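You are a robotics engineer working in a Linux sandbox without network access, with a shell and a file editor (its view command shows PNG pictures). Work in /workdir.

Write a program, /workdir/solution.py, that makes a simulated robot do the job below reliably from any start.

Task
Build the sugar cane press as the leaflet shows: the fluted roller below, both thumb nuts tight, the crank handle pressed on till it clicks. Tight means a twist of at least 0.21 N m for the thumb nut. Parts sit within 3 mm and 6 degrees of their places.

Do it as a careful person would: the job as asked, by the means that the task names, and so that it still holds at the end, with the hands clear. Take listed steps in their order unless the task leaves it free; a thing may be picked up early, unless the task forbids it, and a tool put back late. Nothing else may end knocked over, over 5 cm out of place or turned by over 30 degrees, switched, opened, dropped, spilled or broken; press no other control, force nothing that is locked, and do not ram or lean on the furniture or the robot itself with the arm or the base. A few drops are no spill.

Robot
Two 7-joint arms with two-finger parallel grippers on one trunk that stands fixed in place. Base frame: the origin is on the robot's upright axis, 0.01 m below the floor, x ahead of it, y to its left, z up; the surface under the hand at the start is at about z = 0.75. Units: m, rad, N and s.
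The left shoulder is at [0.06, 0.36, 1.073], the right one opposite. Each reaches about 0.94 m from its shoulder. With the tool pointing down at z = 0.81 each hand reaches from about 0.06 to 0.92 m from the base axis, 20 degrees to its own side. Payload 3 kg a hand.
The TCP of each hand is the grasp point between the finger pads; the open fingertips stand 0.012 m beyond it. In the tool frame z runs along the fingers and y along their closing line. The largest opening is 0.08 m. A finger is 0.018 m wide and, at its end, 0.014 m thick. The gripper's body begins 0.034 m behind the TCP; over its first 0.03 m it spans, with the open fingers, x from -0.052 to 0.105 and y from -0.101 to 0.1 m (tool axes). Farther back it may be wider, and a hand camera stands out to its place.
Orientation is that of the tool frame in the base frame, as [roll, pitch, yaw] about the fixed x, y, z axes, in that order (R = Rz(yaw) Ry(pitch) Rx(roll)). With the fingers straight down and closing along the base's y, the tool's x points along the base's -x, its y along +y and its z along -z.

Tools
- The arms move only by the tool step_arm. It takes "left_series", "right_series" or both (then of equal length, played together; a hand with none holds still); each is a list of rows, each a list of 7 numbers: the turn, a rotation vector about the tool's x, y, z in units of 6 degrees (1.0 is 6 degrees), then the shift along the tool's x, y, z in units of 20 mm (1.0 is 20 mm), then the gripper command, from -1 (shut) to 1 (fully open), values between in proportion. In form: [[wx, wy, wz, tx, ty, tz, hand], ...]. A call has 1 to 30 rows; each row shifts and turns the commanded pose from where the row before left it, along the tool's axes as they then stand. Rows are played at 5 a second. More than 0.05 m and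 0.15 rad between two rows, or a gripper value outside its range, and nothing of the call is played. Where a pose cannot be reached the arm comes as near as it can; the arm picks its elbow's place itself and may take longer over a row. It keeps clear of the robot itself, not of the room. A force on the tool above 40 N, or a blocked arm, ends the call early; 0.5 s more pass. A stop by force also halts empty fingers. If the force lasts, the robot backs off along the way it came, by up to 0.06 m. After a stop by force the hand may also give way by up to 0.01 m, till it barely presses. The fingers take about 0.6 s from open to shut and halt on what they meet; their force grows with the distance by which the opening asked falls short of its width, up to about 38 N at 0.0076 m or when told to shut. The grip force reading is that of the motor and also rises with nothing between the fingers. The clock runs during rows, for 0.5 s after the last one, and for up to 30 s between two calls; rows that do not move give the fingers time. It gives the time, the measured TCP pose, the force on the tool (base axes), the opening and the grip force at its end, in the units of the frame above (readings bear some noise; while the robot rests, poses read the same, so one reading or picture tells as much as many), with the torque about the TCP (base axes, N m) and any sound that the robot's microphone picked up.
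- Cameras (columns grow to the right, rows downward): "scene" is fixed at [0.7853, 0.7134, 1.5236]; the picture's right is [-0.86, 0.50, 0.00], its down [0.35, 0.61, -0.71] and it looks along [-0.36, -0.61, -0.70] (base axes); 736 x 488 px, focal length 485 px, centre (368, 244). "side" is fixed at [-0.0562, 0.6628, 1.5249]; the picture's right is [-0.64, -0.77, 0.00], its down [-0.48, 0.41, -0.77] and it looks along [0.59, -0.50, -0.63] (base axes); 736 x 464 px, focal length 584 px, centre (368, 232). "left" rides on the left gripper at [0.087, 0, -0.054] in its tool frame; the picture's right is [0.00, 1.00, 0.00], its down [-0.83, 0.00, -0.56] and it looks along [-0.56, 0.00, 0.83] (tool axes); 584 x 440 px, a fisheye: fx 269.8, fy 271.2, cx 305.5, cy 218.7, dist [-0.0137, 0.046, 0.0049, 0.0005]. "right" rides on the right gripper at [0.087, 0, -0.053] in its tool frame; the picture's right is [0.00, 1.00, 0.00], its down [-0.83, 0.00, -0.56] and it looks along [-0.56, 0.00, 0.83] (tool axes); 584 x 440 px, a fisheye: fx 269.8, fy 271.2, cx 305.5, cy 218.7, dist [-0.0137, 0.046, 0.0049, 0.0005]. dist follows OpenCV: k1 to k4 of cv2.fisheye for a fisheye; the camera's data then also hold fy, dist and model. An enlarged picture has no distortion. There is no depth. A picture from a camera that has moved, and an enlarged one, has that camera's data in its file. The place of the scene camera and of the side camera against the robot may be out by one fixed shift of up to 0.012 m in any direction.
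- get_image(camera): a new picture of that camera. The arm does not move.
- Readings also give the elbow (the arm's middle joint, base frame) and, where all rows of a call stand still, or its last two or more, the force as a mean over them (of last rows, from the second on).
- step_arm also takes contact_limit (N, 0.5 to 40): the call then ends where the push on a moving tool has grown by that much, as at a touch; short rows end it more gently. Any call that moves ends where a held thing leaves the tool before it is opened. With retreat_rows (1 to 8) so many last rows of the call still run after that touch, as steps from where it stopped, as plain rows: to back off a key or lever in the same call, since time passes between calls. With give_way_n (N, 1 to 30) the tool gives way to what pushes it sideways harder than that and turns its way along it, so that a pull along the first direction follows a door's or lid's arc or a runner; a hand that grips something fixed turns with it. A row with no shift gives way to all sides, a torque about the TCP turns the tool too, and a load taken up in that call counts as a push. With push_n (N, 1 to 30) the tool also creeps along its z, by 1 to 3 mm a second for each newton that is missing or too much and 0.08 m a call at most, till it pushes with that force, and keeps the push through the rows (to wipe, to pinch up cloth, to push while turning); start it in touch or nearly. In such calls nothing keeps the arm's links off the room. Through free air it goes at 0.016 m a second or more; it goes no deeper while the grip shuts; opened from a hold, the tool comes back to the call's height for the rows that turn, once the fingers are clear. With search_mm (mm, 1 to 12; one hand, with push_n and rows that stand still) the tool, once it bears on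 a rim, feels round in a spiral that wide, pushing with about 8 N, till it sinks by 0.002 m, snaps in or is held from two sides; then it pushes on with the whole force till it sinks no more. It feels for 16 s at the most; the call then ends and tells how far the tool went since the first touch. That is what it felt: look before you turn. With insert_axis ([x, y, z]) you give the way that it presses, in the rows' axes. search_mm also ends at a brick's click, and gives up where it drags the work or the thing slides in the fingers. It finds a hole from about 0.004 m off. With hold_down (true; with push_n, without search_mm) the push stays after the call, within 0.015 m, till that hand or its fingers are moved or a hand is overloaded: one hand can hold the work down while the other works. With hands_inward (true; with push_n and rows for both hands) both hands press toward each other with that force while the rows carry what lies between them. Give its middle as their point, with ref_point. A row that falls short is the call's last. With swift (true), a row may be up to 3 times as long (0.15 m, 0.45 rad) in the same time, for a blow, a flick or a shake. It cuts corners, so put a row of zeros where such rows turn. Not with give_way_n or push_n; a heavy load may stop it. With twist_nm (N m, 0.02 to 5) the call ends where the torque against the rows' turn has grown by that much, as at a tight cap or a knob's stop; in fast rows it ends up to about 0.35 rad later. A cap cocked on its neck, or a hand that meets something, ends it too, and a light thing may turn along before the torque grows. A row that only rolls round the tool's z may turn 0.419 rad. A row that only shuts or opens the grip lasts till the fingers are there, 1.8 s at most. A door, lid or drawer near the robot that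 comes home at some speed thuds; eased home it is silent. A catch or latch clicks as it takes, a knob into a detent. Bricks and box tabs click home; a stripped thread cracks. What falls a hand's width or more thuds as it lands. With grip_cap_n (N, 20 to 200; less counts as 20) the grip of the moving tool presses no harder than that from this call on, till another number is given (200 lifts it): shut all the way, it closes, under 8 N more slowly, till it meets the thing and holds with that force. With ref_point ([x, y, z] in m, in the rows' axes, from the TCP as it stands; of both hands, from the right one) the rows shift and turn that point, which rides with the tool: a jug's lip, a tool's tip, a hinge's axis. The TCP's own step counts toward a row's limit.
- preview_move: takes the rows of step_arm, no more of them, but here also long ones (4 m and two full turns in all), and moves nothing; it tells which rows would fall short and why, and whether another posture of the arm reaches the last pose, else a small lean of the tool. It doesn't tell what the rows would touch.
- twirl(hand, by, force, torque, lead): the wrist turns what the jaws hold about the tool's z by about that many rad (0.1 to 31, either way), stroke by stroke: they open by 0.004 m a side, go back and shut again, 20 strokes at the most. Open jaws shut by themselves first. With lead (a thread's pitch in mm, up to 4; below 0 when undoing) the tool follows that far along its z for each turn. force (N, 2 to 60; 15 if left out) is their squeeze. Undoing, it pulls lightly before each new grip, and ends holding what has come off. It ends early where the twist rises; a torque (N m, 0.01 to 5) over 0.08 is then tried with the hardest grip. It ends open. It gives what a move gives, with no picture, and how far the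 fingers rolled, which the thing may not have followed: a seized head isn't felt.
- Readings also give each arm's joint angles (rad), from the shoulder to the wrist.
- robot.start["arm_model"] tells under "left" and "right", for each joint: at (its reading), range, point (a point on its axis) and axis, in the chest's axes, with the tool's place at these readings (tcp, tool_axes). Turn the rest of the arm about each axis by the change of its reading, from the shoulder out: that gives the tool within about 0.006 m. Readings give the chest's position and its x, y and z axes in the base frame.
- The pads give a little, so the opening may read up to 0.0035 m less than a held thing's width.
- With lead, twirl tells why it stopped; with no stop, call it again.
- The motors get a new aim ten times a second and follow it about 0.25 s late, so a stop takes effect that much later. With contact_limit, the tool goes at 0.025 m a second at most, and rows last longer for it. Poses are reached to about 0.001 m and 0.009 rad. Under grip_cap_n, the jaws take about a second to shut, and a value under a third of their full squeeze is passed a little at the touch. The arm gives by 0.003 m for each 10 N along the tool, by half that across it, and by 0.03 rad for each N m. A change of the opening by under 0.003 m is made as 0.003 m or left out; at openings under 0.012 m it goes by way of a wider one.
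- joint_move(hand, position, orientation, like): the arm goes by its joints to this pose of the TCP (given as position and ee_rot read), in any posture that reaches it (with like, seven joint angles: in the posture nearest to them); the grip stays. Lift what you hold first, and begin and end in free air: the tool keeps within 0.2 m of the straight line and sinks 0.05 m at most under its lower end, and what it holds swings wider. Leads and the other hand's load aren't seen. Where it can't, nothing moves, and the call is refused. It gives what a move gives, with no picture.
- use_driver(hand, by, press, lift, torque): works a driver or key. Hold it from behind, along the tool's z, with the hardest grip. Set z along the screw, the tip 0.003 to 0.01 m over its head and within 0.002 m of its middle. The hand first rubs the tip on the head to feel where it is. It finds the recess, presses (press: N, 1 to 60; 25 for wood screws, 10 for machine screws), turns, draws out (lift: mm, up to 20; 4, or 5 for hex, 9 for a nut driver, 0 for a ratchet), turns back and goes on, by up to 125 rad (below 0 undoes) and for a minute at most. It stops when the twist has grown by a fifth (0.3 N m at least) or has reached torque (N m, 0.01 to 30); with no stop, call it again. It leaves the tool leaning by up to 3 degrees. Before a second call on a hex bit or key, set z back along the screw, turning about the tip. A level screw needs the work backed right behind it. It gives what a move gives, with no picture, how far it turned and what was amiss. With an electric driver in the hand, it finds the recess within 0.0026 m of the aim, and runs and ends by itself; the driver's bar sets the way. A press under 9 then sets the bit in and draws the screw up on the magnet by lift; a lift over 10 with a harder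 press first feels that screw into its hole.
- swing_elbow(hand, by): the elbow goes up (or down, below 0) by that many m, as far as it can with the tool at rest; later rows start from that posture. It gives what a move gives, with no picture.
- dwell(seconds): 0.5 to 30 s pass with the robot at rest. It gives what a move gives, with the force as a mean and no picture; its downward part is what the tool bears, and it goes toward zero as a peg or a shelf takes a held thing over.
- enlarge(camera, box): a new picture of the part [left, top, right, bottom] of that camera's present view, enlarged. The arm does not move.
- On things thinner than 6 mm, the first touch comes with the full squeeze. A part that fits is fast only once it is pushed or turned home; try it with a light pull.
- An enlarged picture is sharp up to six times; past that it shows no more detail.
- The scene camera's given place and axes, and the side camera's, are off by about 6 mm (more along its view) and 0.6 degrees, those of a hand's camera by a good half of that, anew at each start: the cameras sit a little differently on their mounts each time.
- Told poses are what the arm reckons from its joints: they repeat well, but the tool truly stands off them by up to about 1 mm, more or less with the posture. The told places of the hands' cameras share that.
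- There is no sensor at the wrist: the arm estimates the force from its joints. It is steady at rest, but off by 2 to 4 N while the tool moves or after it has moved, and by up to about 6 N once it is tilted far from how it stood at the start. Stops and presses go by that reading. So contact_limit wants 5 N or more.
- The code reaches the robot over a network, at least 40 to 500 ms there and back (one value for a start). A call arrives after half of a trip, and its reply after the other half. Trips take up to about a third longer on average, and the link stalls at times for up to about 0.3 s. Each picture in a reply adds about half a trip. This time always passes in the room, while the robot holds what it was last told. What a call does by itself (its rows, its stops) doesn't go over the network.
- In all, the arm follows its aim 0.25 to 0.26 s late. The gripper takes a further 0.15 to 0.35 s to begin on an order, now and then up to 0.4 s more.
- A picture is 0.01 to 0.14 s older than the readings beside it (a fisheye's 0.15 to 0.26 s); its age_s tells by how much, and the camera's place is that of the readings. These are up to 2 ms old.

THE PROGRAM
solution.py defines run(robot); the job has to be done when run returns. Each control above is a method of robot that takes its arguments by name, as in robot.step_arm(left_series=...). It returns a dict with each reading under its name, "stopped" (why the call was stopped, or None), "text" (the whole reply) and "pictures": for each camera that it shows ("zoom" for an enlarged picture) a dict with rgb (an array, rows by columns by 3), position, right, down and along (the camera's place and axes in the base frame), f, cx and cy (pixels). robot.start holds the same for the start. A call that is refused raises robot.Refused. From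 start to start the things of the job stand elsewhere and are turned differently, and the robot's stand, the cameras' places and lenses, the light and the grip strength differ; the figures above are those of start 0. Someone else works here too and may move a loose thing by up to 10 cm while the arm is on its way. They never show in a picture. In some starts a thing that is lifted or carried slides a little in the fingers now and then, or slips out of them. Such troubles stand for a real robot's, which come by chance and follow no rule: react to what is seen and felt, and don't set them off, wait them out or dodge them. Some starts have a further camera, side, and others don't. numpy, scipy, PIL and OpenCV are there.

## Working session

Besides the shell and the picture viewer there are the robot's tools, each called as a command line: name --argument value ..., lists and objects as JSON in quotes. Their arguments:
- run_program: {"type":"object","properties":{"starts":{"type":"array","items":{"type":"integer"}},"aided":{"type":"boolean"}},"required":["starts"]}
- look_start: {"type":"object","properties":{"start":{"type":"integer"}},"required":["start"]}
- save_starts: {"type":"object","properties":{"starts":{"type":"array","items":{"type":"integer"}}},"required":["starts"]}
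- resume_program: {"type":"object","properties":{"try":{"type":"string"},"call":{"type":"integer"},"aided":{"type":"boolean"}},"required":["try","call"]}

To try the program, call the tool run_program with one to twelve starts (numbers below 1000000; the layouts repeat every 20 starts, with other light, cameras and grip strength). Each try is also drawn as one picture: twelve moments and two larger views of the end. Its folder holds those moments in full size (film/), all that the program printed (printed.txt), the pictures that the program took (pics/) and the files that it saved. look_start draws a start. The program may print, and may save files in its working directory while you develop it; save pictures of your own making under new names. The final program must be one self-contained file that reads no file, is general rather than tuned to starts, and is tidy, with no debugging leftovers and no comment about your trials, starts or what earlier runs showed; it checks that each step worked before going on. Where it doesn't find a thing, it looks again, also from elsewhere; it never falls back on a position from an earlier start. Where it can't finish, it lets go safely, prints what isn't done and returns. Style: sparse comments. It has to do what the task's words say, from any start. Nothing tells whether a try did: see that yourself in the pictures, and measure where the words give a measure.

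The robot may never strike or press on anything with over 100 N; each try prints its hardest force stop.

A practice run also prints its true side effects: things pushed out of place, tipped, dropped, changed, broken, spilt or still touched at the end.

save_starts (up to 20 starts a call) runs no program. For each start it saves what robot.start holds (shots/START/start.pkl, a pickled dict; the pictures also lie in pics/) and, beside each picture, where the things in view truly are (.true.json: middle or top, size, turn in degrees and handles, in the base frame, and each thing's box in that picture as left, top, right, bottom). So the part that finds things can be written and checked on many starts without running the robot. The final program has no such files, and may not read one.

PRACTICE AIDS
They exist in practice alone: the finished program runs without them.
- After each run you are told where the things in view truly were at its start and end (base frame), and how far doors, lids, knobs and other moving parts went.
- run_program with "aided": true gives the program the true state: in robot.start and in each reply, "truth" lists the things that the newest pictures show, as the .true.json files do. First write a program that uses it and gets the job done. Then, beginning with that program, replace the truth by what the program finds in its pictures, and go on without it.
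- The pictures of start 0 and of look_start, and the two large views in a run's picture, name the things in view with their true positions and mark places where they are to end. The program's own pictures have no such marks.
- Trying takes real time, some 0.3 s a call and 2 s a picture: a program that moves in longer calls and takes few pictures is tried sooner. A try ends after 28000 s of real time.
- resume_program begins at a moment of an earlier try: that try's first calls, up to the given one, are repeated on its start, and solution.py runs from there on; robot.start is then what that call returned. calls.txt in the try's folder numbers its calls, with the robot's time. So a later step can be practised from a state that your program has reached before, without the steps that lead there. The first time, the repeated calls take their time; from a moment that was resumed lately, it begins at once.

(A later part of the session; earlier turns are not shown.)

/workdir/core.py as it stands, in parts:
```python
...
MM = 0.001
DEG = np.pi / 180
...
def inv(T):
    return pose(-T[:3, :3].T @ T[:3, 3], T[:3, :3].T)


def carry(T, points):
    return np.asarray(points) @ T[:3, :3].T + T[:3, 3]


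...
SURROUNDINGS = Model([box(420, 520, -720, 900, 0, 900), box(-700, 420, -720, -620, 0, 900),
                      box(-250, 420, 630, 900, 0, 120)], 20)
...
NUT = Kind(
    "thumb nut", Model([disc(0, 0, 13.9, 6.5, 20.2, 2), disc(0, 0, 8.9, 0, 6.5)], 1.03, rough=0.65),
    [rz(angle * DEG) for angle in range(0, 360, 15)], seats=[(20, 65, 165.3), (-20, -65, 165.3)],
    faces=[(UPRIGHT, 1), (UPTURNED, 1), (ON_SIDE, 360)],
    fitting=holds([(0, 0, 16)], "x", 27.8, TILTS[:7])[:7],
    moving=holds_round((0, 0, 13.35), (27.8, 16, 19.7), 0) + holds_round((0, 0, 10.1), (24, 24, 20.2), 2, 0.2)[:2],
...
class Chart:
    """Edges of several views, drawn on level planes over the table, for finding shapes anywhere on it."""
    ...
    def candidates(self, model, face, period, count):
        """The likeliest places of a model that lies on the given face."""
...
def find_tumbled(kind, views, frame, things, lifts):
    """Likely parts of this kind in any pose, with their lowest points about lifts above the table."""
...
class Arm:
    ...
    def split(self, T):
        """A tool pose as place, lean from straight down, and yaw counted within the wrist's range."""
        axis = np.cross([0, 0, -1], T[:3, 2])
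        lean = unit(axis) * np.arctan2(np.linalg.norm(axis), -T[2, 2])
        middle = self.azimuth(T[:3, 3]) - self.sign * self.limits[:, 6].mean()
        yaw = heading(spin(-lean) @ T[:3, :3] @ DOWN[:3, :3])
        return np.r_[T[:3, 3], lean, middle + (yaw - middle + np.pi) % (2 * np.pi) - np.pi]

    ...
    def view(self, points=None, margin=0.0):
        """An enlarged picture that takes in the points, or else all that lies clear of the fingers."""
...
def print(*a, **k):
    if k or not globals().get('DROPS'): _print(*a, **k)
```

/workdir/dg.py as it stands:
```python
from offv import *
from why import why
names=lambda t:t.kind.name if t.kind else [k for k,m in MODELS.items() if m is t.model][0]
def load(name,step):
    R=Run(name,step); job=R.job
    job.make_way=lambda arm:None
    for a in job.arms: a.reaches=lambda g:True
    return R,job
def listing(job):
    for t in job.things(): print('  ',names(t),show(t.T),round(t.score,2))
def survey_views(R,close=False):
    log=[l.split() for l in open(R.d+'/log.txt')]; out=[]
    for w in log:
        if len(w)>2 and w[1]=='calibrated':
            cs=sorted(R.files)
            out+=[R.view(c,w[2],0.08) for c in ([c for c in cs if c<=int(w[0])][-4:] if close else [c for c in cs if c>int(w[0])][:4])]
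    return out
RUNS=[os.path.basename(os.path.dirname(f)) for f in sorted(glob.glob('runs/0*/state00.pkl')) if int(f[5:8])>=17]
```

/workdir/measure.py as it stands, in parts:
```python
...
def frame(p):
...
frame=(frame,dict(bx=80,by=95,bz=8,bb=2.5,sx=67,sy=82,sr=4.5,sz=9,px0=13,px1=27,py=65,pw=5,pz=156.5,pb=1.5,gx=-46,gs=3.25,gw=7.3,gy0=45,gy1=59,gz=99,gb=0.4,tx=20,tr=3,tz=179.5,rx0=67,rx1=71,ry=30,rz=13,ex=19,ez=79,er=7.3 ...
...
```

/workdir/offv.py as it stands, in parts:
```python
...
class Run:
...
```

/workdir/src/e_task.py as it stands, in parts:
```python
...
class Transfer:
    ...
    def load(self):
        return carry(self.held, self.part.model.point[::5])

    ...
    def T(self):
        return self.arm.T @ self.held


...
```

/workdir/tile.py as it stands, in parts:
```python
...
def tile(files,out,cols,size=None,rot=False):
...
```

run_program --starts '[140,142,144,146,148,150,152,154,156,158]'

```text
start 140: the program ran to its end; ended at 2711 s after 1248 calls; force stops 0; side effects: none; picture: runs/031_start140/film.png
truly, at the start (base frame, m): juice pan middle [0.348, 0.279, 0.764], turned 4.0 degrees; fluted roller middle [0.557, -0.274, 0.781], turned -180.0 degrees; smooth roller middle [0.639, -0.247, 0.781], turned -177.0 degrees; tall block middle [0.331, 0.085, 0.776], turned -156.0 degrees; short block middle [0.356, 0.153, 0.761], turned 25.0 degrees; tall block middle [0.438, 0.405, 0.776], turned 157.0 degrees; short block middle [0.528, 0.49, 0.761], turned 61.0 degrees; top bridge middle [0.559, 0.25, 0.763], turned 171.0 degrees; feed plate middle [0.539, 0.38, 0.806], turned -105.0 degrees; thumb nut middle [0.428, -0.368, 0.76], turned -51.0 degrees; thumb nut middle [0.545, -0.143, 0.76], turned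 -168.0 degrees; crank handle middle [0.415, -0.225, 0.762], turned 25.0 degrees; plate rest middle [0.539, 0.38, 0.762], turned -105.0 degrees; roller rest middle [0.597, -0.252, 0.756], turned -84.0 degrees; cane press leaflet middle [0.826, -0.058, 0.882], turned -84.0 degrees
truly, at the end (base frame, m): juice pan middle [0.513, 0.007, 0.772], turned -85.0 degrees; fluted roller middle [0.515, -0.012, 0.829], turned 4.0 degrees; smooth roller middle [0.514, 0.007, 0.882], turned -175.0 degrees; tall block middle [0.509, 0.071, 0.856], turned -85.0 degrees; short block middle [0.508, 0.071, 0.894], turned 94.0 degrees; tall block middle [0.519, -0.058, 0.856], turned -86.0 degrees; short block middle [0.519, -0.059, 0.894], turned -86.0 degrees; top bridge middle [0.513, 0.006, 0.92], turned 94.0 degrees; feed plate middle [0.539, 0.38, 0.806], turned -105.0 degrees; thumb nut middle [0.528, 0.073, 0.925], turned -31.0 degrees; thumb nut middle [0.44, -0.177, 0.762], turned -8.0 degrees; crank handle middle [0.415, -0.225, 0.762], turned 24.0 degrees; plate rest middle [0.539, 0.38, 0.762], turned -105.0 degrees
Trying again: the short block isn't where it was seen.
Trying again: the left hand didn't arrive (stopped in row 18 (left hand): the held thing left the tool; the commanded pose is now the measured one).
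Trying again: the top bridge isn't in its seat.
Trying again: the right hand didn't arrive (stopped in row 17 (right hand): the held thing left the tool; the commanded pose is now the measured one).
Trying again: the right hand didn't arrive (stopped in row 7 (right hand): the held thing left the tool; the commanded pose is now the measured one).
Trying again: the right hand didn't arrive (stopped in row 15 (right hand): the held thing left the tool; the commanded pose is now the measured one).
Trying again: the thumb nut isn't where it was seen.
Trying again: no thumb nut is in sight.
Trying again: no thumb nut is in sight.
Trying again: no thumb nut is in sight.
Trying again: no thumb nut is in sight.
Trying again: no thumb nut is in sight.
EXC no thumb nut is in sight

start 142: the program ran to its end; ended at 1852 s after 711 calls; force stops 0; side effects: none; picture: runs/031_start142/film.png
truly, at the start (base frame, m): juice pan middle [0.366, 0.317, 0.754], turned -178.0 degrees; fluted roller middle [0.547, -0.32, 0.772], turned 149.0 degrees; smooth roller middle [0.631, -0.34, 0.772], turned 152.0 degrees; tall block middle [0.329, -0.142, 0.767], turned -152.0 degrees; short block middle [0.312, 0.197, 0.752], turned -113.0 degrees; tall block middle [0.558, 0.046, 0.767], turned -125.0 degrees; short block middle [0.462, 0.067, 0.752], turned -12.0 degrees; top bridge middle [0.439, 0.154, 0.753], turned 22.0 degrees; feed plate middle [0.57, 0.231, 0.796], turned -101.0 degrees; thumb nut middle [0.614, -0.084, 0.75], turned -37.0 degrees; thumb nut middle [0.347, -0.038, 0.75], turned -59.0 degrees; crank handle middle [0.395, -0.334, 0.752], turned -16.0 degrees; plate rest middle [0.57, 0.231, 0.752], turned -101.0 degrees; roller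 rest middle [0.593, -0.322, 0.747], turned -115.0 degrees; cane press leaflet middle [0.807, -0.041, 0.873], turned -84.0 degrees
truly, at the end (base frame, m): juice pan middle [0.488, -0.101, 0.762], turned 95.0 degrees; fluted roller middle [0.489, -0.119, 0.82], turned -176.0 degrees; smooth roller middle [0.488, -0.1, 0.873], turned 5.0 degrees; tall block middle [0.483, -0.036, 0.847], turned 95.0 degrees; short block middle [0.482, -0.036, 0.885], turned 94.0 degrees; tall block middle [0.493, -0.166, 0.847], turned -85.0 degrees; short block middle [0.493, -0.166, 0.885], turned -85.0 degrees; top bridge middle [0.489, -0.101, 0.911], turned -86.0 degrees; feed plate middle [0.442, -0.103, 0.847], turned 94.0 degrees; thumb nut middle [0.503, -0.034, 0.916], turned -109.0 degrees; thumb nut middle [0.473, -0.167, 0.916], turned 64.0 degrees; crank handle middle [0.497, -0.23, 0.795], turned -176.0 degrees
Trying again: no smooth roller is in sight.
Trying again: the right hand didn't arrive (stopped in row 28 (right hand): the held thing left the tool; the commanded pose is now the measured one).
Trying again: the right hand didn't arrive (stopped in row 13 (right hand): the held thing left the tool; the commanded pose is now the measured one).
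Trying again: the right hand didn't arrive (stopped in row 4 (right hand): the held thing left the tool; the commanded pose is now the measured one).

start 144: the program ran to its end; ended at 1096 s after 424 calls; force stops 0; side effects: none; picture: runs/031_start144/film.png
truly, at the start (base frame, m): juice pan middle [0.37, 0.241, 0.762], turned 83.0 degrees; fluted roller middle [0.495, -0.385, 0.78], turned 172.0 degrees; smooth roller middle [0.579, -0.369, 0.78], turned 175.0 degrees; tall block middle [0.516, 0.17, 0.775], turned -94.0 degrees; short block middle [0.271, 0.001, 0.76], turned 56.0 degrees; tall block middle [0.386, -0.024, 0.775], turned -36.0 degrees; short block middle [0.338, -0.155, 0.76], turned -133.0 degrees; top bridge middle [0.457, 0.062, 0.761], turned 11.0 degrees; feed plate middle [0.501, 0.249, 0.804], turned -66.0 degrees; thumb nut middle [0.617, -0.258, 0.758], turned -167.0 degrees; thumb nut middle [0.387, -0.282, 0.758], turned 81.0 degrees; crank handle middle [0.398, -0.403, 0.76], turned -4.0 degrees; cane press leaflet middle [0.799, -0.215, 0.881], turned -86.0 degrees; roller rest middle [0.537, -0.368, 0.755], turned -92.0 degrees; plate rest middle [0.501, 0.249, 0.76], turned -66.0 degrees
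truly, at the end (base frame, m): juice pan middle [0.492, -0.131, 0.77], turned 91.0 degrees; fluted roller middle [0.492, -0.15, 0.828], turned -179.0 degrees; smooth roller middle [0.492, -0.132, 0.881], turned -179.0 degrees; tall block middle [0.492, -0.196, 0.855], turned -89.0 degrees; short block middle [0.492, -0.197, 0.893], turned -89.0 degrees; tall block middle [0.491, -0.066, 0.855], turned -89.0 degrees; short block middle [0.491, -0.066, 0.893], turned 90.0 degrees; top bridge middle [0.492, -0.132, 0.919], turned -89.0 degrees; feed plate middle [0.446, -0.132, 0.855], turned -89.0 degrees; thumb nut middle [0.511, -0.066, 0.924], turned -22.0 degrees; thumb nut middle [0.472, -0.196, 0.924], turned 122.0 degrees; crank handle middle [0.493, -0.261, 0.803], turned 179.0 degrees

start 146: the program ran to its end; ended at 1085 s after 440 calls; force stops 0; side effects: none; picture: runs/031_start146/film.png
truly, at the start (base frame, m): juice pan middle [0.392, 0.21, 0.759], turned -106.0 degrees; fluted roller middle [0.397, -0.353, 0.777], turned 170.0 degrees; smooth roller middle [0.482, -0.341, 0.777], turned 173.0 degrees; tall block middle [0.621, -0.221, 0.771], turned -163.0 degrees; short block middle [0.327, 0.33, 0.757], turned -54.0 degrees; tall block middle [0.29, -0.159, 0.771], turned -105.0 degrees; short block middle [0.331, 0.004, 0.757], turned 173.0 degrees; top bridge middle [0.595, 0.039, 0.758], turned -62.0 degrees; feed plate middle [0.653, 0.265, 0.801], turned -104.0 degrees; thumb nut middle [0.605, -0.301, 0.755], turned -135.0 degrees; thumb nut middle [0.436, -0.499, 0.755], turned -77.0 degrees; crank handle middle [0.272, -0.442, 0.757], turned -7.0 degrees; roller rest middle [0.441, -0.338, 0.752],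 turned -94.0 degrees; plate rest middle [0.653, 0.265, 0.757], turned -104.0 degrees
truly, at the end (base frame, m): juice pan middle [0.469, -0.104, 0.767], turned -92.0 degrees; fluted roller middle [0.469, -0.122, 0.824], turned 178.0 degrees; smooth roller middle [0.47, -0.104, 0.878], turned 178.0 degrees; tall block middle [0.473, -0.039, 0.851], turned -92.0 degrees; short block middle [0.473, -0.038, 0.89], turned 87.0 degrees; tall block middle [0.467, -0.169, 0.851], turned -92.0 degrees; short block middle [0.468, -0.169, 0.89], turned 87.0 degrees; top bridge middle [0.47, -0.104, 0.915], turned -92.0 degrees; feed plate middle [0.424, -0.101, 0.852], turned 88.0 degrees; thumb nut middle [0.493, -0.04, 0.92], turned -122.0 degrees; thumb nut middle [0.447, -0.168, 0.92], turned 77.0 degrees; crank handle middle [0.465, -0.234, 0.799], turned 175.0 degrees

start 148: the program ran to its end; ended at 2210 s after 1075 calls; force stops 0; side effects: none; picture: runs/031_start148/film.png
truly, at the start (base frame, m): juice pan middle [0.409, -0.016, 0.76], turned -31.0 degrees; fluted roller middle [0.595, -0.415, 0.778], turned -159.0 degrees; smooth roller middle [0.662, -0.361, 0.778], turned -156.0 degrees; tall block middle [0.438, 0.3, 0.773], turned 88.0 degrees; short block middle [0.76, 0.089, 0.758], turned 178.0 degrees; tall block middle [0.437, 0.168, 0.773], turned 175.0 degrees; short block middle [0.706, 0.27, 0.758], turned 48.0 degrees; top bridge middle [0.592, 0.119, 0.759], turned 18.0 degrees; feed plate middle [0.566, 0.271, 0.802], turned -91.0 degrees; thumb nut middle [0.598, -0.223, 0.756], turned -39.0 degrees; thumb nut middle [0.407, -0.452, 0.756], turned 5.0 degrees; crank handle middle [0.421, -0.338, 0.758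], turned 31.0 degrees; plate rest middle [0.566, 0.271, 0.758], turned -91.0 degrees; cane press leaflet middle [0.913, -0.135, 0.879], turned -86.0 degrees; roller rest middle [0.624, -0.38, 0.753], turned -63.0 degrees
truly, at the end (base frame, m): juice pan middle [0.59, -0.112, 0.768], turned -88.0 degrees; fluted roller middle [0.59, -0.128, 0.826], turned -178.0 degrees; smooth roller middle [0.589, -0.112, 0.879], turned 2.0 degrees; tall block middle [0.586, -0.047, 0.853], turned -87.0 degrees; short block middle [0.592, -0.177, 0.891], turned -88.0 degrees; tall block middle [0.592, -0.177, 0.853], turned 92.0 degrees; short block middle [0.586, -0.048, 0.891], turned 92.0 degrees; top bridge middle [0.59, -0.112, 0.917], turned 92.0 degrees; feed plate middle [0.566, 0.271, 0.802], turned -91.0 degrees; thumb nut middle [0.44, 0.112, 0.76], turned -177.0 degrees; thumb nut middle [0.607, -0.046, 0.922], turned 48.0 degrees; crank handle middle [0.421, -0.338, 0.758], turned 31.0 degrees; plate rest middle [0.566, 0.271, 0.758], turned -91.0 degrees
Trying again: the thumb nut isn't where it was seen.
Trying again: no thumb nut is in sight.
Trying again: no thumb nut is in sight.
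Trying again: no thumb nut is in sight.
Trying again: no thumb nut is in sight.
Trying again: no thumb nut is in sight.
Trying again: no thumb nut is in sight.
EXC no thumb nut is in sight

start 150: the program ran to its end; ended at 1094 s after 414 calls; force stops 0; side effects: none; picture: runs/031_start150/film.png
truly, at the start (base frame, m): juice pan middle [0.374, 0.048, 0.752], turned 7.0 degrees; fluted roller middle [0.617, -0.404, 0.769], turned -148.0 degrees; smooth roller middle [0.672, -0.339, 0.769], turned -144.0 degrees; tall block middle [0.385, -0.192, 0.764], turned -149.0 degrees; short block middle [0.565, 0.168, 0.75], turned 139.0 degrees; tall block middle [0.48, 0.13, 0.764], turned -159.0 degrees; short block middle [0.428, -0.055, 0.75], turned -76.0 degrees; top bridge middle [0.435, 0.268, 0.751], turned 15.0 degrees; feed plate middle [0.574, 0.302, 0.794], turned -78.0 degrees; thumb nut middle [0.503, 0.048, 0.748], turned 1.0 degrees; thumb nut middle [0.399, -0.31, 0.748], turned 87.0 degrees; crank handle middle [0.427, -0.43, 0.75], turned 33.0 degrees; plate rest middle [0.574, 0.302, 0.75], turned -78.0 degrees; cane press leaflet middle [0.798, 0.06, 0.87], turned -85.0 degrees; roller rest middle [0.639, -0.365, 0.744], turned -52.0 degrees
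truly, at the end (base frame, m): juice pan middle [0.569, -0.084, 0.76], turned 95.0 degrees; fluted roller middle [0.57, -0.102, 0.817], turned -175.0 degrees; smooth roller middle [0.568, -0.084, 0.87], turned 5.0 degrees; tall block middle [0.563, -0.019, 0.844], turned 95.0 degrees; short block middle [0.563, -0.02, 0.883], turned 95.0 degrees; tall block middle [0.574, -0.149, 0.844], turned 94.0 degrees; short block middle [0.574, -0.149, 0.883], turned -85.0 degrees; top bridge middle [0.57, -0.084, 0.908], turned -86.0 degrees; feed plate middle [0.523, -0.088, 0.844], turned -85.0 degrees; thumb nut middle [0.584, -0.017, 0.913], turned 138.0 degrees; thumb nut middle [0.554, -0.15, 0.913], turned 136.0 degrees; crank handle middle [0.579, -0.213, 0.792], turned 8.0 degrees

start 152: the program ran to its end; ended at 1178 s after 428 calls; force stops 1, the hardest at 60 N; side effects: none; picture: runs/031_start152/film.png
truly, at the start (base frame, m): juice pan middle [0.353, 0.212, 0.751], turned 4.0 degrees; fluted roller middle [0.543, -0.399, 0.769], turned -155.0 degrees; smooth roller middle [0.606, -0.341, 0.769], turned -152.0 degrees; tall block middle [0.418, -0.235, 0.764], turned -48.0 degrees; short block middle [0.325, -0.116, 0.749], turned 171.0 degrees; tall block middle [0.327, 0.047, 0.764], turned -11.0 degrees; short block middle [0.566, 0.25, 0.749], turned 131.0 degrees; top bridge middle [0.52, 0.143, 0.75], turned -13.0 degrees; feed plate middle [0.442, 0.334, 0.793], turned -95.0 degrees; thumb nut middle [0.514, -0.226, 0.747], turned 97.0 degrees; thumb nut middle [0.341, -0.258, 0.747], turned 68.0 degrees; crank handle middle [0.35, -0.463, 0.749], turned 16.0 degrees; cane press leaflet middle [0.792, -0.096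, 0.87], turned -90.0 degrees; roller rest middle [0.57, -0.363, 0.744], turned -59.0 degrees; plate rest middle [0.442, 0.334, 0.749], turned -95.0 degrees
truly, at the end (base frame, m): juice pan middle [0.489, -0.092, 0.759], turned 93.0 degrees; fluted roller middle [0.489, -0.11, 0.817], turned -178.0 degrees; smooth roller middle [0.488, -0.092, 0.87], turned 3.0 degrees; tall block middle [0.485, -0.027, 0.844], turned 93.0 degrees; short block middle [0.491, -0.157, 0.882], turned -87.0 degrees; tall block middle [0.491, -0.157, 0.844], turned -88.0 degrees; short block middle [0.486, -0.027, 0.882], turned -87.0 degrees; top bridge middle [0.488, -0.091, 0.908], turned -88.0 degrees; feed plate middle [0.443, -0.094, 0.844], turned -88.0 degrees; thumb nut middle [0.471, -0.158, 0.913], turned 114.0 degrees; thumb nut middle [0.506, -0.026, 0.913], turned 129.0 degrees; crank handle middle [0.493, -0.221, 0.792], turned -178.0 degrees
Trying again: the right hand didn't arrive (stopped in row 21 (right hand): the force on the tool passed its limit at 60 N (the readings are from after the stop); the commanded pose is now the measured one).

start 154: the program ran to its end; ended at 1393 s after 515 calls; force stops 0; side effects: none; picture: runs/031_start154/film.png
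truly, at the start (base frame, m): juice pan middle [0.564, 0.279, 0.763], turned 140.0 degrees; fluted roller middle [0.595, -0.461, 0.781], turned 173.0 degrees; smooth roller middle [0.679, -0.445, 0.781], turned 176.0 degrees; tall block middle [0.707, -0.237, 0.776], turned 119.0 degrees; short block middle [0.431, -0.205, 0.761], turned 31.0 degrees; tall block middle [0.429, -0.102, 0.776], turned 27.0 degrees; short block middle [0.722, 0.197, 0.761], turned 63.0 degrees; top bridge middle [0.539, 0.043, 0.762], turned 164.0 degrees; feed plate middle [0.716, 0.093, 0.805], turned -115.0 degrees; thumb nut middle [0.402, -0.016, 0.759], turned 77.0 degrees; thumb nut middle [0.373, -0.376, 0.759], turned -140.0 degrees; crank handle middle [0.387, -0.557, 0.761], turned 17.0 degrees; cane press leaflet middle [0.865, -0.192, 0.882], turned -93.0 degrees; palm knob middle [0.546, 0.496, 0.767], turned -97.0 degrees; plate rest middle [0.716, 0.093, 0.761], turned -115.0 degrees
truly, at the end (base frame, m): juice pan middle [0.576, -0.202, 0.771], turned 84.0 degrees; fluted roller middle [0.575, -0.22, 0.829], turned 173.0 degrees; smooth roller middle [0.577, -0.202, 0.882], turned 173.0 degrees; tall block middle [0.569, -0.267, 0.856], turned 83.0 degrees; short block middle [0.569, -0.266, 0.894], turned -97.0 degrees; tall block middle [0.584, -0.137, 0.856], turned -97.0 degrees; short block middle [0.584, -0.137, 0.894], turned 83.0 degrees; top bridge middle [0.577, -0.202, 0.92], turned 84.0 degrees; feed plate middle [0.531, -0.196, 0.856], turned -97.0 degrees; thumb nut middle [0.604, -0.14, 0.925], turned -1.0 degrees; thumb nut middle [0.549, -0.264, 0.925], turned -70.0 degrees; crank handle middle [0.561, -0.331, 0.804], turned 173.0 degrees
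Trying again: the right hand didn't arrive (stopped in row 11 (right hand): the held thing left the tool; the commanded pose is now the measured one).
Trying again: step_arm was refused: row 1 steps farther than a row can; nothing moved.
Trying again: the left hand didn't arrive (stopped in row 23 (left hand): the held thing left the tool; the commanded pose is now the measured one).

start 156: the program ran to its end; ended at 1674 s after 598 calls; force stops 0; side effects: none; picture: runs/031_start156/film.png
truly, at the start (base frame, m): juice pan middle [0.631, 0.268, 0.75], turned -23.0 degrees; fluted roller middle [0.789, -0.462, 0.768], turned -171.0 degrees; smooth roller middle [0.866, -0.424, 0.768], turned -168.0 degrees; tall block middle [0.546, -0.054, 0.762], turned 15.0 degrees; short block middle [0.575, 0.129, 0.748], turned -25.0 degrees; tall block middle [0.867, -0.124, 0.762], turned 85.0 degrees; short block middle [0.581, -0.292, 0.748], turned -73.0 degrees; top bridge middle [0.851, 0.038, 0.749], turned -22.0 degrees; feed plate middle [0.683, 0.117, 0.792], turned -77.0 degrees; thumb nut middle [0.549, -0.172, 0.746], turned 45.0 degrees; thumb nut middle [0.515, -0.392, 0.746], turned 106.0 degrees; crank handle middle [0.601, -0.415, 0.748], turned -19.0 degrees; plate rest middle [0.683, 0.117, 0.748], turned -77.0 degrees
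truly, at the end (base frame, m): juice pan middle [0.725, -0.164, 0.758], turned -88.0 degrees; fluted roller middle [0.724, -0.183, 0.815], turned -178.0 degrees; smooth roller middle [0.724, -0.164, 0.868], turned 2.0 degrees; tall block middle [0.726, -0.23, 0.842], turned 92.0 degrees; short block middle [0.722, -0.099, 0.881], turned -88.0 degrees; tall block middle [0.722, -0.099, 0.842], turned 92.0 degrees; short block middle [0.726, -0.229, 0.881], turned -87.0 degrees; top bridge middle [0.724, -0.165, 0.906], turned 92.0 degrees; feed plate middle [0.678, -0.166, 0.842], turned -88.0 degrees; thumb nut middle [0.742, -0.099, 0.911], turned 84.0 degrees; thumb nut middle [0.706, -0.23, 0.911], turned 2.0 degrees; crank handle middle [0.729, -0.294, 0.79], turned 2.0 degrees
Trying again: the right hand didn't arrive (stopped in row 23 (right hand): the held thing left the tool; the commanded pose is now the measured one).
Trying again: the right hand didn't arrive (stopped in row 5 (right hand): the held thing left the tool; the commanded pose is now the measured one).
Trying again: the right hand didn't arrive (stopped in row 6 (right hand): the held thing left the tool; the commanded pose is now the measured one).
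Trying again: the right hand didn't arrive (stopped in row 21 (right hand): the held thing left the tool; the commanded pose is now the measured one).

start 158: the program ran to its end; ended at 1243 s after 470 calls; force stops 0; side effects: none; picture: runs/031_start158/film.png
truly, at the start (base frame, m): juice pan middle [0.35, 0.264, 0.764], turned -142.0 degrees; fluted roller middle [0.481, -0.483, 0.782], turned -169.0 degrees; smooth roller middle [0.556, -0.442, 0.782], turned -166.0 degrees; tall block middle [0.351, 0.034, 0.776], turned -147.0 degrees; short block middle [0.321, -0.03, 0.762], turned -73.0 degrees; tall block middle [0.381, -0.176, 0.776], turned 113.0 degrees; short block middle [0.332, -0.301, 0.762], turned 112.0 degrees; top bridge middle [0.518, 0.038, 0.763], turned 41.0 degrees; feed plate middle [0.507, 0.177, 0.806], turned -69.0 degrees; thumb nut middle [0.298, -0.356, 0.76], turned 94.0 degrees; thumb nut middle [0.666, -0.221, 0.76], turned 5.0 degrees; crank handle middle [0.342, -0.492, 0.762], turned 0.0 degrees; roller rest middle [0.516, -0.454, 0.757], turned -73.0 degrees; plate rest middle [0.507, 0.177, 0.762], turned -69.0 degrees
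truly, at the end (base frame, m): juice pan middle [0.507, -0.189, 0.772], turned 93.0 degrees; fluted roller middle [0.508, -0.208, 0.829], turned -177.0 degrees; smooth roller middle [0.507, -0.19, 0.883], turned 3.0 degrees; tall block middle [0.511, -0.255, 0.856], turned 93.0 degrees; short block middle [0.51, -0.255, 0.895], turned 92.0 degrees; tall block middle [0.504, -0.124, 0.856], turned 93.0 degrees; short block middle [0.504, -0.126, 0.895], turned 93.0 degrees; top bridge middle [0.507, -0.191, 0.92], turned -87.0 degrees; feed plate middle [0.461, -0.193, 0.857], turned -87.0 degrees; thumb nut middle [0.491, -0.256, 0.925], turned -19.0 degrees; thumb nut middle [0.524, -0.124, 0.925], turned -54.0 degrees; crank handle middle [0.514, -0.319, 0.804], turned 4.0 degrees
Trying again: the right hand didn't arrive (stopped in row 8 (right hand): the held thing left the tool; the commanded pose is now the measured one).
Trying again: the top bridge isn't where it was seen.
```

```bash
cd /workdir && G='STEP|plan|carry|SLID|SETBACK|CHAOS|TRUE|FAILED|guess|found|gone|STOP|ELBOW|SOUND|PREVIEW|REFUSED|handover|hung|DONE|sighted|gripped'; grep -E "$G" runs/031_start148/log.txt | cut -c1-170 | awk '$1<70 || ($1>290 && $1<520)'; echo; grep -E "$G" runs/031_start140/log.txt | cut -c1-170 | awk '$1>380 && $1<760'
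```

```text
  53   found juice pan [-174.8  103.2    0.4    0.     0.    56.8] 0.95
  53   found top bridge [ 13.3 230.6  -1.   -0.   -0.1 106. ] 0.92
  53   found thumb nut [   3.2 -111.6   -0.3   -0.    -0.     4.2] 0.88
  53   found tall block [-133.6  418.     0.3   -0.    -0.    -4.5] 0.83
  53   found thumb nut [-197.7 -331.2   -0.    -0.     0.     4.1] 0.81
  53   found feed plate [ -7.  384.2   5.5   0.    0.2  -3.5] 0.78
  53   found fluted roller [ -15.8 -287.5   31.     0.     0.    24.7] 0.77
  53   found short block [134.  377.1  -0.6  -0.   -0.  135.5] 0.75
  53   found tall block [-139.5  286.5   -0.2    0.    -0.    82.2] 0.75
  53   found short block [179.6 193.4  -0.6  -0.   -0.   85.7] 0.74
  53   found smooth roller [  60.9 -252.5   30.7   -0.    -0.    24.6] 0.71
  53   found crank handle [-217.4 -199.5   12.    -0.    -0.    29.1] 0.66
  53 STEP 0 juice pan 66.9 82
  53   plan left  cost 0.66 width 0.003 [443.  39. 769.   4.   6.   0. -31.] [ 653. -108.  777.    7.    0.    0.  -87.]
  56   sighted 0.84 [-0.44 -0.02 -0.48 -0.06 -0.04 -0.07]
  58   sighted 0.87 [-0.15  0.03  0.11 -0.01 -0.1  -0.02]
  62   gripped [ 0.42 -0.12  0.46 -0.32  0.13 -0.05] width 3.1 28.3
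  63   carry 24 [36, 37, 45, 55, 167, 216, 216, 216]
 306 STOP twirl the twist at the wrist rose to the torque asked for
 308 STOP twirl the twist at the wrist rose to the torque asked for
 311 STEP 9 thumb nut 682.7 632
 311   plan right stop cost 3.17 width 0.027800000000000002 [ 598. -228.  767.   45.    5.    0.  -83.] [440. 107. 767. -45.  -2.  -0.  93.]
 314   sighted 0.85 [ 0.41 -0.31 -0.01 -0.    0.01 -0.27]
 316   sighted 0.91 [-0.36 -0.01 -0.02 -0.    0.   -0.38]
 320   gripped [-0.44  0.55 -0.92  0.37  0.17  0.03] width 26.5 27.6
 321   carry 53 [117, 117, 34, 43, 43, 39, 61, 58, 36, 36, 35, 35, 35, 49, 36, 36, 35, 34]
 328   plan right  cost 0.42 width 0.027800000000000002 [440. 102. 763.  -0.   0.   0. 183.] [ 573. -177.  928.    0.    0.    0.   93.]
 331   sighted 0.44 [-0.97  8.36 -1.98 -0.   -0.   -0.34]
 331 SETBACK the thumb nut isn't where it was seen
 341   guess thumb nut 0.49 [-137.2  228.6   -0.6    5.4   -9.3    0.3]
 362   guess thumb nut 0.73 [-140.6  230.6    9.9   30.9    5.5   -1.9]
 384   guess thumb nut 0.34 [ 51.7  38.7  54.2 -13.2 -27.8  -9.9]
 397   guess thumb nut 0.73 [-137.6  233.     5.5   28.6  -20.    24.4]
 419   guess thumb nut 0.42 [-152.   233.3   43.5  123.6   88.6   25. ]
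 432   guess thumb nut 0.47 [-123.5  201.4   58.5 -149.     9.1   35.1]
 445   guess thumb nut 0.59 [ -43.8  -45.6   38.9  -42.  -127.6  -88.1]
 467   guess thumb nut 0.63 [-138.5  227.6   15.8   32.7    0.3   -7.5]
 489   guess thumb nut 0.34 [ 47.   18.9  29.9 -33.8  13.2  54.6]
 502   guess thumb nut 0.57 [-142.1  224.1   18.7   36.5  -11.3    0.1]

 385   guess thumb nut 0.53 [  89.6 -163.5    2.9  -10.7   -7.6   15.2]
 403   guess thumb nut 0.39 [  89.4 -164.9    0.4  -14.9    0.3   62. ]
 415   guess thumb nut 0.47 [  89.  -165.1    2.   -14.5   -8.1  -24.5]
 428   guess thumb nut 0.36 [ 51.4 -16.9  28.1  98.4  -1.9  -7.6]
 441   gone thumb nut 0.79
 441   guess thumb nut 0.84 [-122.  -370.9   29.5    6.3  -22.  -125.3]
 450   found thumb nut [  86.4 -163.2   15.8   38.5  -29.9  -23.6] 0.75
 450   plan right  cost 0.74 width 0.027800000000000002 [ 428. -368.  764.   18.   13.    0.  -55.] [528.  72. 929. -22.  -2.  -0.  94.]
 453   sighted 0.83 [ 0.13 -0.5  -0.02 -0.    0.    1.12]
 455   sighted 0.83 [0.35 0.   0.01 0.   0.   1.61]
 459   gripped [-0.31  0.77  0.08  0.09 -0.25 -0.06] width 27.4 35.9
 460   carry 64 [30, 30, 51, 55, 55, 78, 56, 50, 31, 31, 31, 31, 31, 30, 30, 30, 30, 30, 30, 187, 210, 213]
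 461 STOP step_arm stopped in row 7 (right hand): the held thing left the tool; the commanded pose is now the measured one
 461 SETBACK the right hand didn't arrive (stopped in row 7 (right hand): the held thing left the tool; the commanded pose is now the measured one)
 471   guess thumb nut 0.87 [-113.5 -319.5    1.4   -9.3   -1.4   -4.5]
 480   found thumb nut [-113.9 -317.6    1.7   -3.5    2.4   42.2] 0.83
 480   plan right  cost 0.69 width 0.027800000000000002 [ 423. -319.  765.  -26.    6.    0.   77.] [528.  72. 929. -22.  -2.  -0.  94.]
 483   sighted 0.79 [-0.42  1.02 -0.24  0.   -0.    0.45]
 485   sighted 0.68 [ 0.33 -0.32 -0.07  0.   -0.   -0.15]
 489   gripped [ 0.05 -0.26 -0.22  0.39 -0.06  0.26] width 27.2 36.0
 490   carry 33 [30, 40, 53, 53, 53, 156, 188, 208, 213, 213, 213]
 522 STOP twirl the twist at the wrist rose to the torque asked for
 524 STOP twirl the twist at the wrist rose to the torque asked for
 527 STEP 9 thumb nut 1212.7 1171
 527   plan right stop cost 3.00 width 0.027800000000000002 [ 612. -151.  772.   13.    6.    0.   32.] [338. 198. 768. -45.  -3.  -0.  94.]
 530   sighted 0.83 [-1.13  2.6   0.65  0.    0.   14.08]
 532   sighted 0.83 [-0.11  0.07  0.05  0.   -0.   -0.56]
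 536   gripped [-0.27 -0.14  0.02  0.05 -0.16  0.13] width 28.7 35.9
 537   carry 42 [41, 124, 124, 53, 40, 36, 36, 36, 81, 81, 80, 67, 36, 35]
 538 STOP step_arm stopped in row 15 (right hand): the held thing left the tool; the commanded pose is now the measured one
 538 SETBACK the right hand didn't arrive (stopped in row 15 (right hand): the held thing left the tool; the commanded pose is now the measured one)
 548   guess thumb nut 0.7 [ -85.7 -179.6    1.7  -15.9    8.3   74.4]
 557   found thumb nut [ -84.6 -174.7    1.7   -0.4   -7.4   48.4] 0.62
 557   plan right  cost 0.74 width 0.027800000000000002 [ 440. -176.  765.  -14.    7.    0.   52.] [498. -61. 929. -22.  -2.  -0.  94.]
 560   sighted 0.51 [ 0.14 -0.64 -0.77  0.   -0.    0.36]
 562   sighted 0.3 [-1.26 -2.11  0.31 -0.   -0.    0.98]
 562 SETBACK the thumb nut isn't where it was seen
 572   guess thumb nut 0.62 [ -85.8 -179.1   -1.8  -11.1    4.3   74.1]
 593   guess thumb nut 0.47 [ 52.4 -18.   34.6  34.2  -2.6   6.6]
 606   guess thumb nut 0.59 [ -88.8 -164.3   31.8  144.6   78.2   -3.6]
 628   guess thumb nut 0.47 [ 48.9  20.5  37.4  -2.6 115.3 135.8]
 641   guess thumb nut 0.84 [ -95.6 -159.3   17.9  -21.    18.8   72.3]
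 663   guess thumb nut 0.53 [ -89.  -178.7    1.1  -11.    11.7   32.8]
 687   guess thumb nut 0.13 [-241.5  453.2   28.    42.9   74.8   18.2]
 701   guess thumb nut 0.52 [ 58.8 -24.6  14.8   1.1 -32.7  -3.2]
 724   guess thumb nut 0.39 [ -87.8 -165.2   30.9  132.   103.2  -13.7]
 737   guess thumb nut 0.49 [45.7 10.8 55.3 18.4 -2.8 14.3]
```

```bash
cd /workdir && ls runs/031_start148/ | tr '\n' ' ' | cut -c1-1500; echo; ls runs/031_start148/pics | sed -n '75,100p' | tr '\n' ' '; cat m1.py tile.py offv.py; grep -n -A12 'STEP 9' runs/031_start148/log.txt | cut -c1-200
```

```text
calls.txt film film.png log.txt pics printed.txt s0056_pick.jpg s0058_pick.jpg s0066_line.jpg s0067_line.jpg s0070_line.jpg s0071_line.jpg s0079_seat.jpg s0085_pick.jpg s0087_pick.jpg s0095_line.jpg s0096_line.jpg s0098_line.jpg s0099_line.jpg s0105_seat.jpg s0111_pick.jpg s0113_pick.jpg s0121_line.jpg s0122_line.jpg s0125_line.jpg s0126_line.jpg s0132_seat.jpg s0138_pick.jpg s0140_pick.jpg s0148_line.jpg s0149_line.jpg s0152_line.jpg s0153_line.jpg s0161_seat.jpg s0164_pick.jpg s0166_pick.jpg s0173_line.jpg s0174_line.jpg s0176_line.jpg s0177_line.jpg s0182_seat.jpg s0188_pick.jpg s0190_pick.jpg s0198_line.jpg s0199_line.jpg s0201_line.jpg s0202_line.jpg s0209_seat.jpg s0212_pick.jpg s0214_pick.jpg s0222_line.jpg s0223_line.jpg s0225_line.jpg s0226_line.jpg s0237_seat.jpg s0243_pick.jpg s0245_pick.jpg s0252_line.jpg s0253_line.jpg s0256_line.jpg s0257_line.jpg s0267_seat.jpg s0270_pick.jpg s0272_pick.jpg s0281_line.jpg s0282_line.jpg s0285_line.jpg s0286_line.jpg s0294_seat.jpg s0298_seat.jpg s0311_seat.jpg s0314_pick.jpg s0316_pick.jpg s0324_bad.jpg s0331_pick.jpg solution.py state00.pkl state01.pkl state02.pkl state03.pkl state04.pkl state05.pkl state06.pkl state07.pkl state08.pkl state09.pkl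 

1029_zoom.json 1029_zoom.png 102_zoom.json 102_zoom.png 1032_zoom.json 1032_zoom.png 1036_zoom.json 1036_zoom.png 1039_zoom.json 1039_zoom.png 1042_zoom.json 1042_zoom.png 1045_zoom.json 1045_zoom.png 104_zoom.json 104_zoom.png 1050_zoom.json 1050_zoom.png 1053_zoom.json 1053_zoom.png 1056_zoom.json 1056_zoom.png 1059_zoom.json 1059_zoom.png 1064_zoom.json 1064_zoom.png from dg import *
ims=[]
for s,c in [(120,65),(121,225),(121,705),(123,66),(123,588),(123,1203),(124,690),(124,1439),(127,65),(127,531),(127,1108),(128,64),(135,65),(135,582),(135,829),(135,1322),(136,114),(136,721),(138,625),(138,1466)]:
    R=Run('030_start%d'%s); k=[x for x in sorted(R.files) if x>c][1]
    im=cv2.imread(R.files[k])[::-1,::-1]; im=cv2.resize(im,(320,320),interpolation=cv2.INTER_AREA)
    cv2.putText(im,'%d@%d'%(s,c),(4,16),0,0.55,(255,255,0),2); ims.append(im)
cv2.imwrite('pics/m1.png',np.vstack([np.hstack(ims[i:i+5]) for i in range(0,20,5)]))
import sys,cv2,numpy as np
def tile(files,out,cols,size=None,rot=False):
    ims=[cv2.imread(f) if isinstance(f,str) else f for f in files]
    if rot: ims=[i[::-1,::-1] for i in ims]
    if size: ims=[cv2.resize(i,(size,int(size*i.shape[0]/i.shape[1])),interpolation=cv2.INTER_AREA) for i in ims]
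    h=max(i.shape[0] for i in ims); w=max(i.shape[1] for i in ims)
    rows=(len(ims)+cols-1)//cols
    M=np.zeros((rows*h,cols*w,3),np.uint8)
    for k,i in enumerate(ims): M[k//cols*h:k//cols*h+i.shape[0],k%cols*w:k%cols*w+i.shape[1]]=i
    cv2.imwrite(out,M)
if __name__=='__main__':
    tile(sys.argv[5:],sys.argv[1],int(sys.argv[2]),int(sys.argv[3]),int(sys.argv[4]))
import pickle,sys,time,glob,os,re,json,types
from core import *
import core
from tile import tile
class Run:
    def __init__(s,name,step=0):
        s.d='runs/'+name
        s.job=restore(types.SimpleNamespace(start={}),pickle.load(open(s.d+'/state%02d.pkl'%step,'rb')))
        calls=[int(l.split()[0]) for l in open(s.d+'/calls.txt') if 'enlarge' in l]
        files=sorted(glob.glob(s.d+'/pics/*_zoom.png'),key=lambda f:int(os.path.basename(f).split('_')[0]))
        s.files=dict(zip(calls[::-1],files[::-1]))
    def view(s,call,hand,width):
        f=s.files[call]; p=json.load(open(f[:-3]+'json')); p['rgb']=cv2.imread(f)[...,::-1]
        arm=s.job.arms[hand=='left']
        v=View(p,arm.mount,None); v.tool=v.told@inv(arm.camera); v.hand=hand_screen(v.tool,width); v.rgb=p['rgb']; v.arm=arm
        return v
def overlay(view,things,scale=1.5,screens=()):
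    im=cv2.resize(np.ascontiguousarray(view.rgb[...,::-1]),None,fx=scale,fy=scale,interpolation=cv2.INTER_CUBIC)
    for t in things:
        o=Outline(t.model,t.T,view,screens,5000)
        if len(o.points):
            for u,v in o.placed(t.T)[1]: cv2.circle(im,(int(round((u+.5)*scale-.5)),int(round((v+.5)*scale-.5))),1,(0,255,0),-1)
    return im[::-1,::-1]
141: 311 STEP 9 thumb nut 682.7 632
142- 311   plan right stop cost 3.17 width 0.027800000000000002 [ 598. -228.  767.   45.    5.    0.  -83.] [440. 107. 767. -45.  -2.  -0.  93.]
143- 314   sighted 0.85 [ 0.41 -0.31 -0.01 -0.    0.01 -0.27]
144- 316   sighted 0.91 [-0.36 -0.01 -0.02 -0.    0.   -0.38]
145- 320   gripped [-0.44  0.55 -0.92  0.37  0.17  0.03] width 26.5 27.6
146- 321   carry 53 [117, 117, 34, 43, 43, 39, 61, 58, 36, 36, 35, 35, 35, 49, 36, 36, 35, 34]
147- 324   in hand 0.07 [-0.08  0.26 -0.39  0.01  0.03  0.01]  0.1 [-11.52   0.13  -5.91   0.   -14.02   0.01]
148- 326   put down [-0.02 -0.05 10.05 -0.1  -0.13  0.11]
149- 328   plan right  cost 0.42 width 0.027800000000000002 [440. 102. 763.  -0.   0.   0. 183.] [ 573. -177.  928.    0.    0.    0.   93.]
150- 331   sighted 0.44 [-0.97  8.36 -1.98 -0.   -0.   -0.34]
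151- 331 SETBACK the thumb nut isn't where it was seen
152- 341   guess thumb nut 0.49 [-137.2  228.6   -0.6    5.4   -9.3    0.3]
153- 362   guess thumb nut 0.73 [-140.6  230.6    9.9   30.9    5.5   -1.9]
```

```bash
cd /workdir && cat > m2.py <<'EOF'
from dg import *
ims=[]
for a in sys.argv[2:]:
    s,c=a.split('@'); R=Run(sys.argv[1]+'_start'+s); k=[x for x in sorted(R.files) if x>=int(c)][0]
    f=glob.glob(R.d+'/s%04d_*.jpg'%k)
    im=cv2.imread(f[0]) if f else cv2.imread(R.files[k])[::-1,::-1]
    sc=400/max(im.shape[:2]); im=cv2.resize(im,None,fx=sc,fy=sc,interpolation=cv2.INTER_AREA)
    cv2.putText(im,'%s@%d'%(s,k),(4,16),0,0.55,(255,255,0),2); ims.append(im)
tile(ims,'pics/m2.png',4)
EOF
python3 m2.py 031 148@316 148@324 148@331 148@344 148@347 148@350 140@551 140@554 140@557 140@560 140@562 140@385
```

```text
(no output)
```

View /workdir/pics/m2.png

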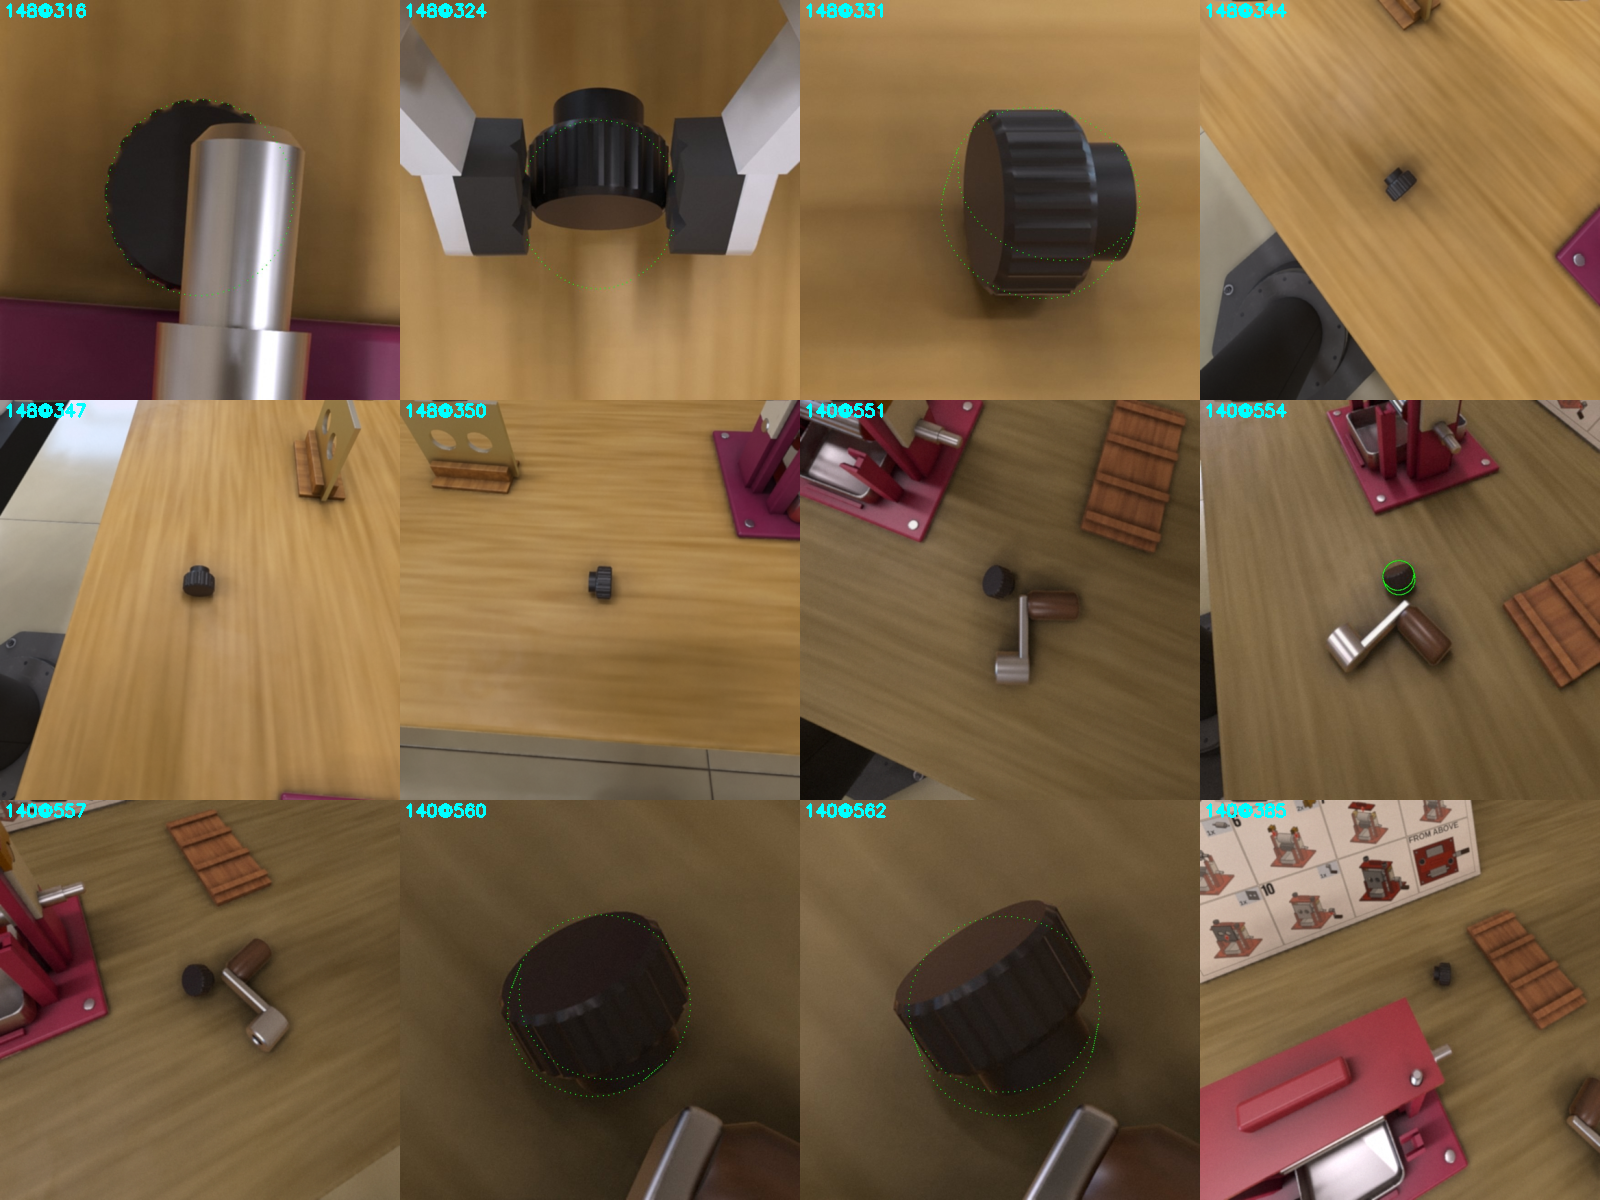

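```bash
cd /workdir && cat > t13.py <<'EOF'
from cases import *
for name,step,cs in (('031_start148',9,(344,347,350)),('031_start140',9,(551,554,557))):
    R,job=load(name,step); job.loose=[p for p in job.loose if p.kind is not NUT]
    V=[R.view(c,'right',0.08) for c in cs]
    print([v.size for v in V],[round(v.f) for v in V])
    things=[x for x in job.things() if x.model is not SURROUNDINGS]
    F=sorted(find_tumbled(NUT,V,job.frame.T,things,[0.002]),key=lambda p:-p.score)
    for p in F: print(round(p.score,2),(carry(inv(job.frame.T),p.middle)/MM).round(),round(np.arccos(p.T[2,2])/DEG))
    for v in V:
        ch=Chart([v],job.table+0.002,[],things)
        print([(round(g.score,2),(carry(inv(job.frame.T),g.middle)/MM).round()) for g in ch.candidates(NUT.model,NUT.faces[2][0],2*np.pi,3)])
EOF
python3 t13.py
```

```text
[array([584, 584]), array([584, 584]), array([584, 584])] [470, 470, 470]
0.49 [-140.  227.   10.] 8
0.47 [-139.  228.   10.] 10
0.46 [-139.  228.   10.] 8
0.46 [-139.  228.    9.] 10
0.45 [-139.  228.    9.] 10
0.44 [-139.  228.    9.] 9
0.42 [-141.  227.   16.] 159
0.41 [-139.  228.   16.] 171
0.41 [-139.  227.   17.] 176
0.4 [-141.  228.   16.] 161
0.37 [-140.  227.   16.] 174
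0.37 [-140.  227.   16.] 168
[(np.float64(0.51), array([-139.,  229.,   16.])), (np.float64(0.35), array([-256.,  138.,   16.])), (np.float64(0.33), array([-257.,  255.,   16.]))]
[(np.float64(0.35), array([-139.,  222.,   16.])), (np.float64(0.33), array([-334.,  296.,   16.])), (np.float64(0.32), array([-255.,  178.,   16.]))]
[(np.float64(0.44), array([-140.,  229.,   16.])), (np.float64(0.4), array([-263.,  140.,   16.])), (np.float64(0.38), array([-263.,  167.,   16.]))]
[array([584, 584]), array([584, 584]), array([584, 584])] [470, 470, 470]
0.61 [ -86. -177.   11.] 16
0.61 [ -86. -177.   11.] 14
0.61 [ -86. -177.   11.] 16
0.6 [ -86. -177.   11.] 14
0.58 [ -86. -176.   11.] 9
0.57 [ -86. -176.   11.] 10
0.55 [ -87. -174.   18.] 151
0.53 [ -86. -174.   19.] 155
0.53 [ -86. -174.   19.] 156
0.52 [ -86. -174.   19.] 156
0.45 [ -85. -176.   18.] 159
0.37 [ -86. -177.   14.] 152
[(np.float64(0.42), array([-39.,  25.,  16.])), (np.float64(0.36), array([-52., -80.,  16.])), (np.float64(0.35), array([-146., -211.,   16.]))]
[(np.float64(0.5), array([-152., -211.,   16.])), (np.float64(0.34), array([ -86., -180.,   16.])), (np.float64(0.32), array([  -8., -287.,   16.]))]
[(np.float64(0.32), array([ -20., -239.,   16.])), (np.float64(0.3), array([-123., -207.,   16.])), (np.float64(0.28), array([ -82., -178.,   16.]))]
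```

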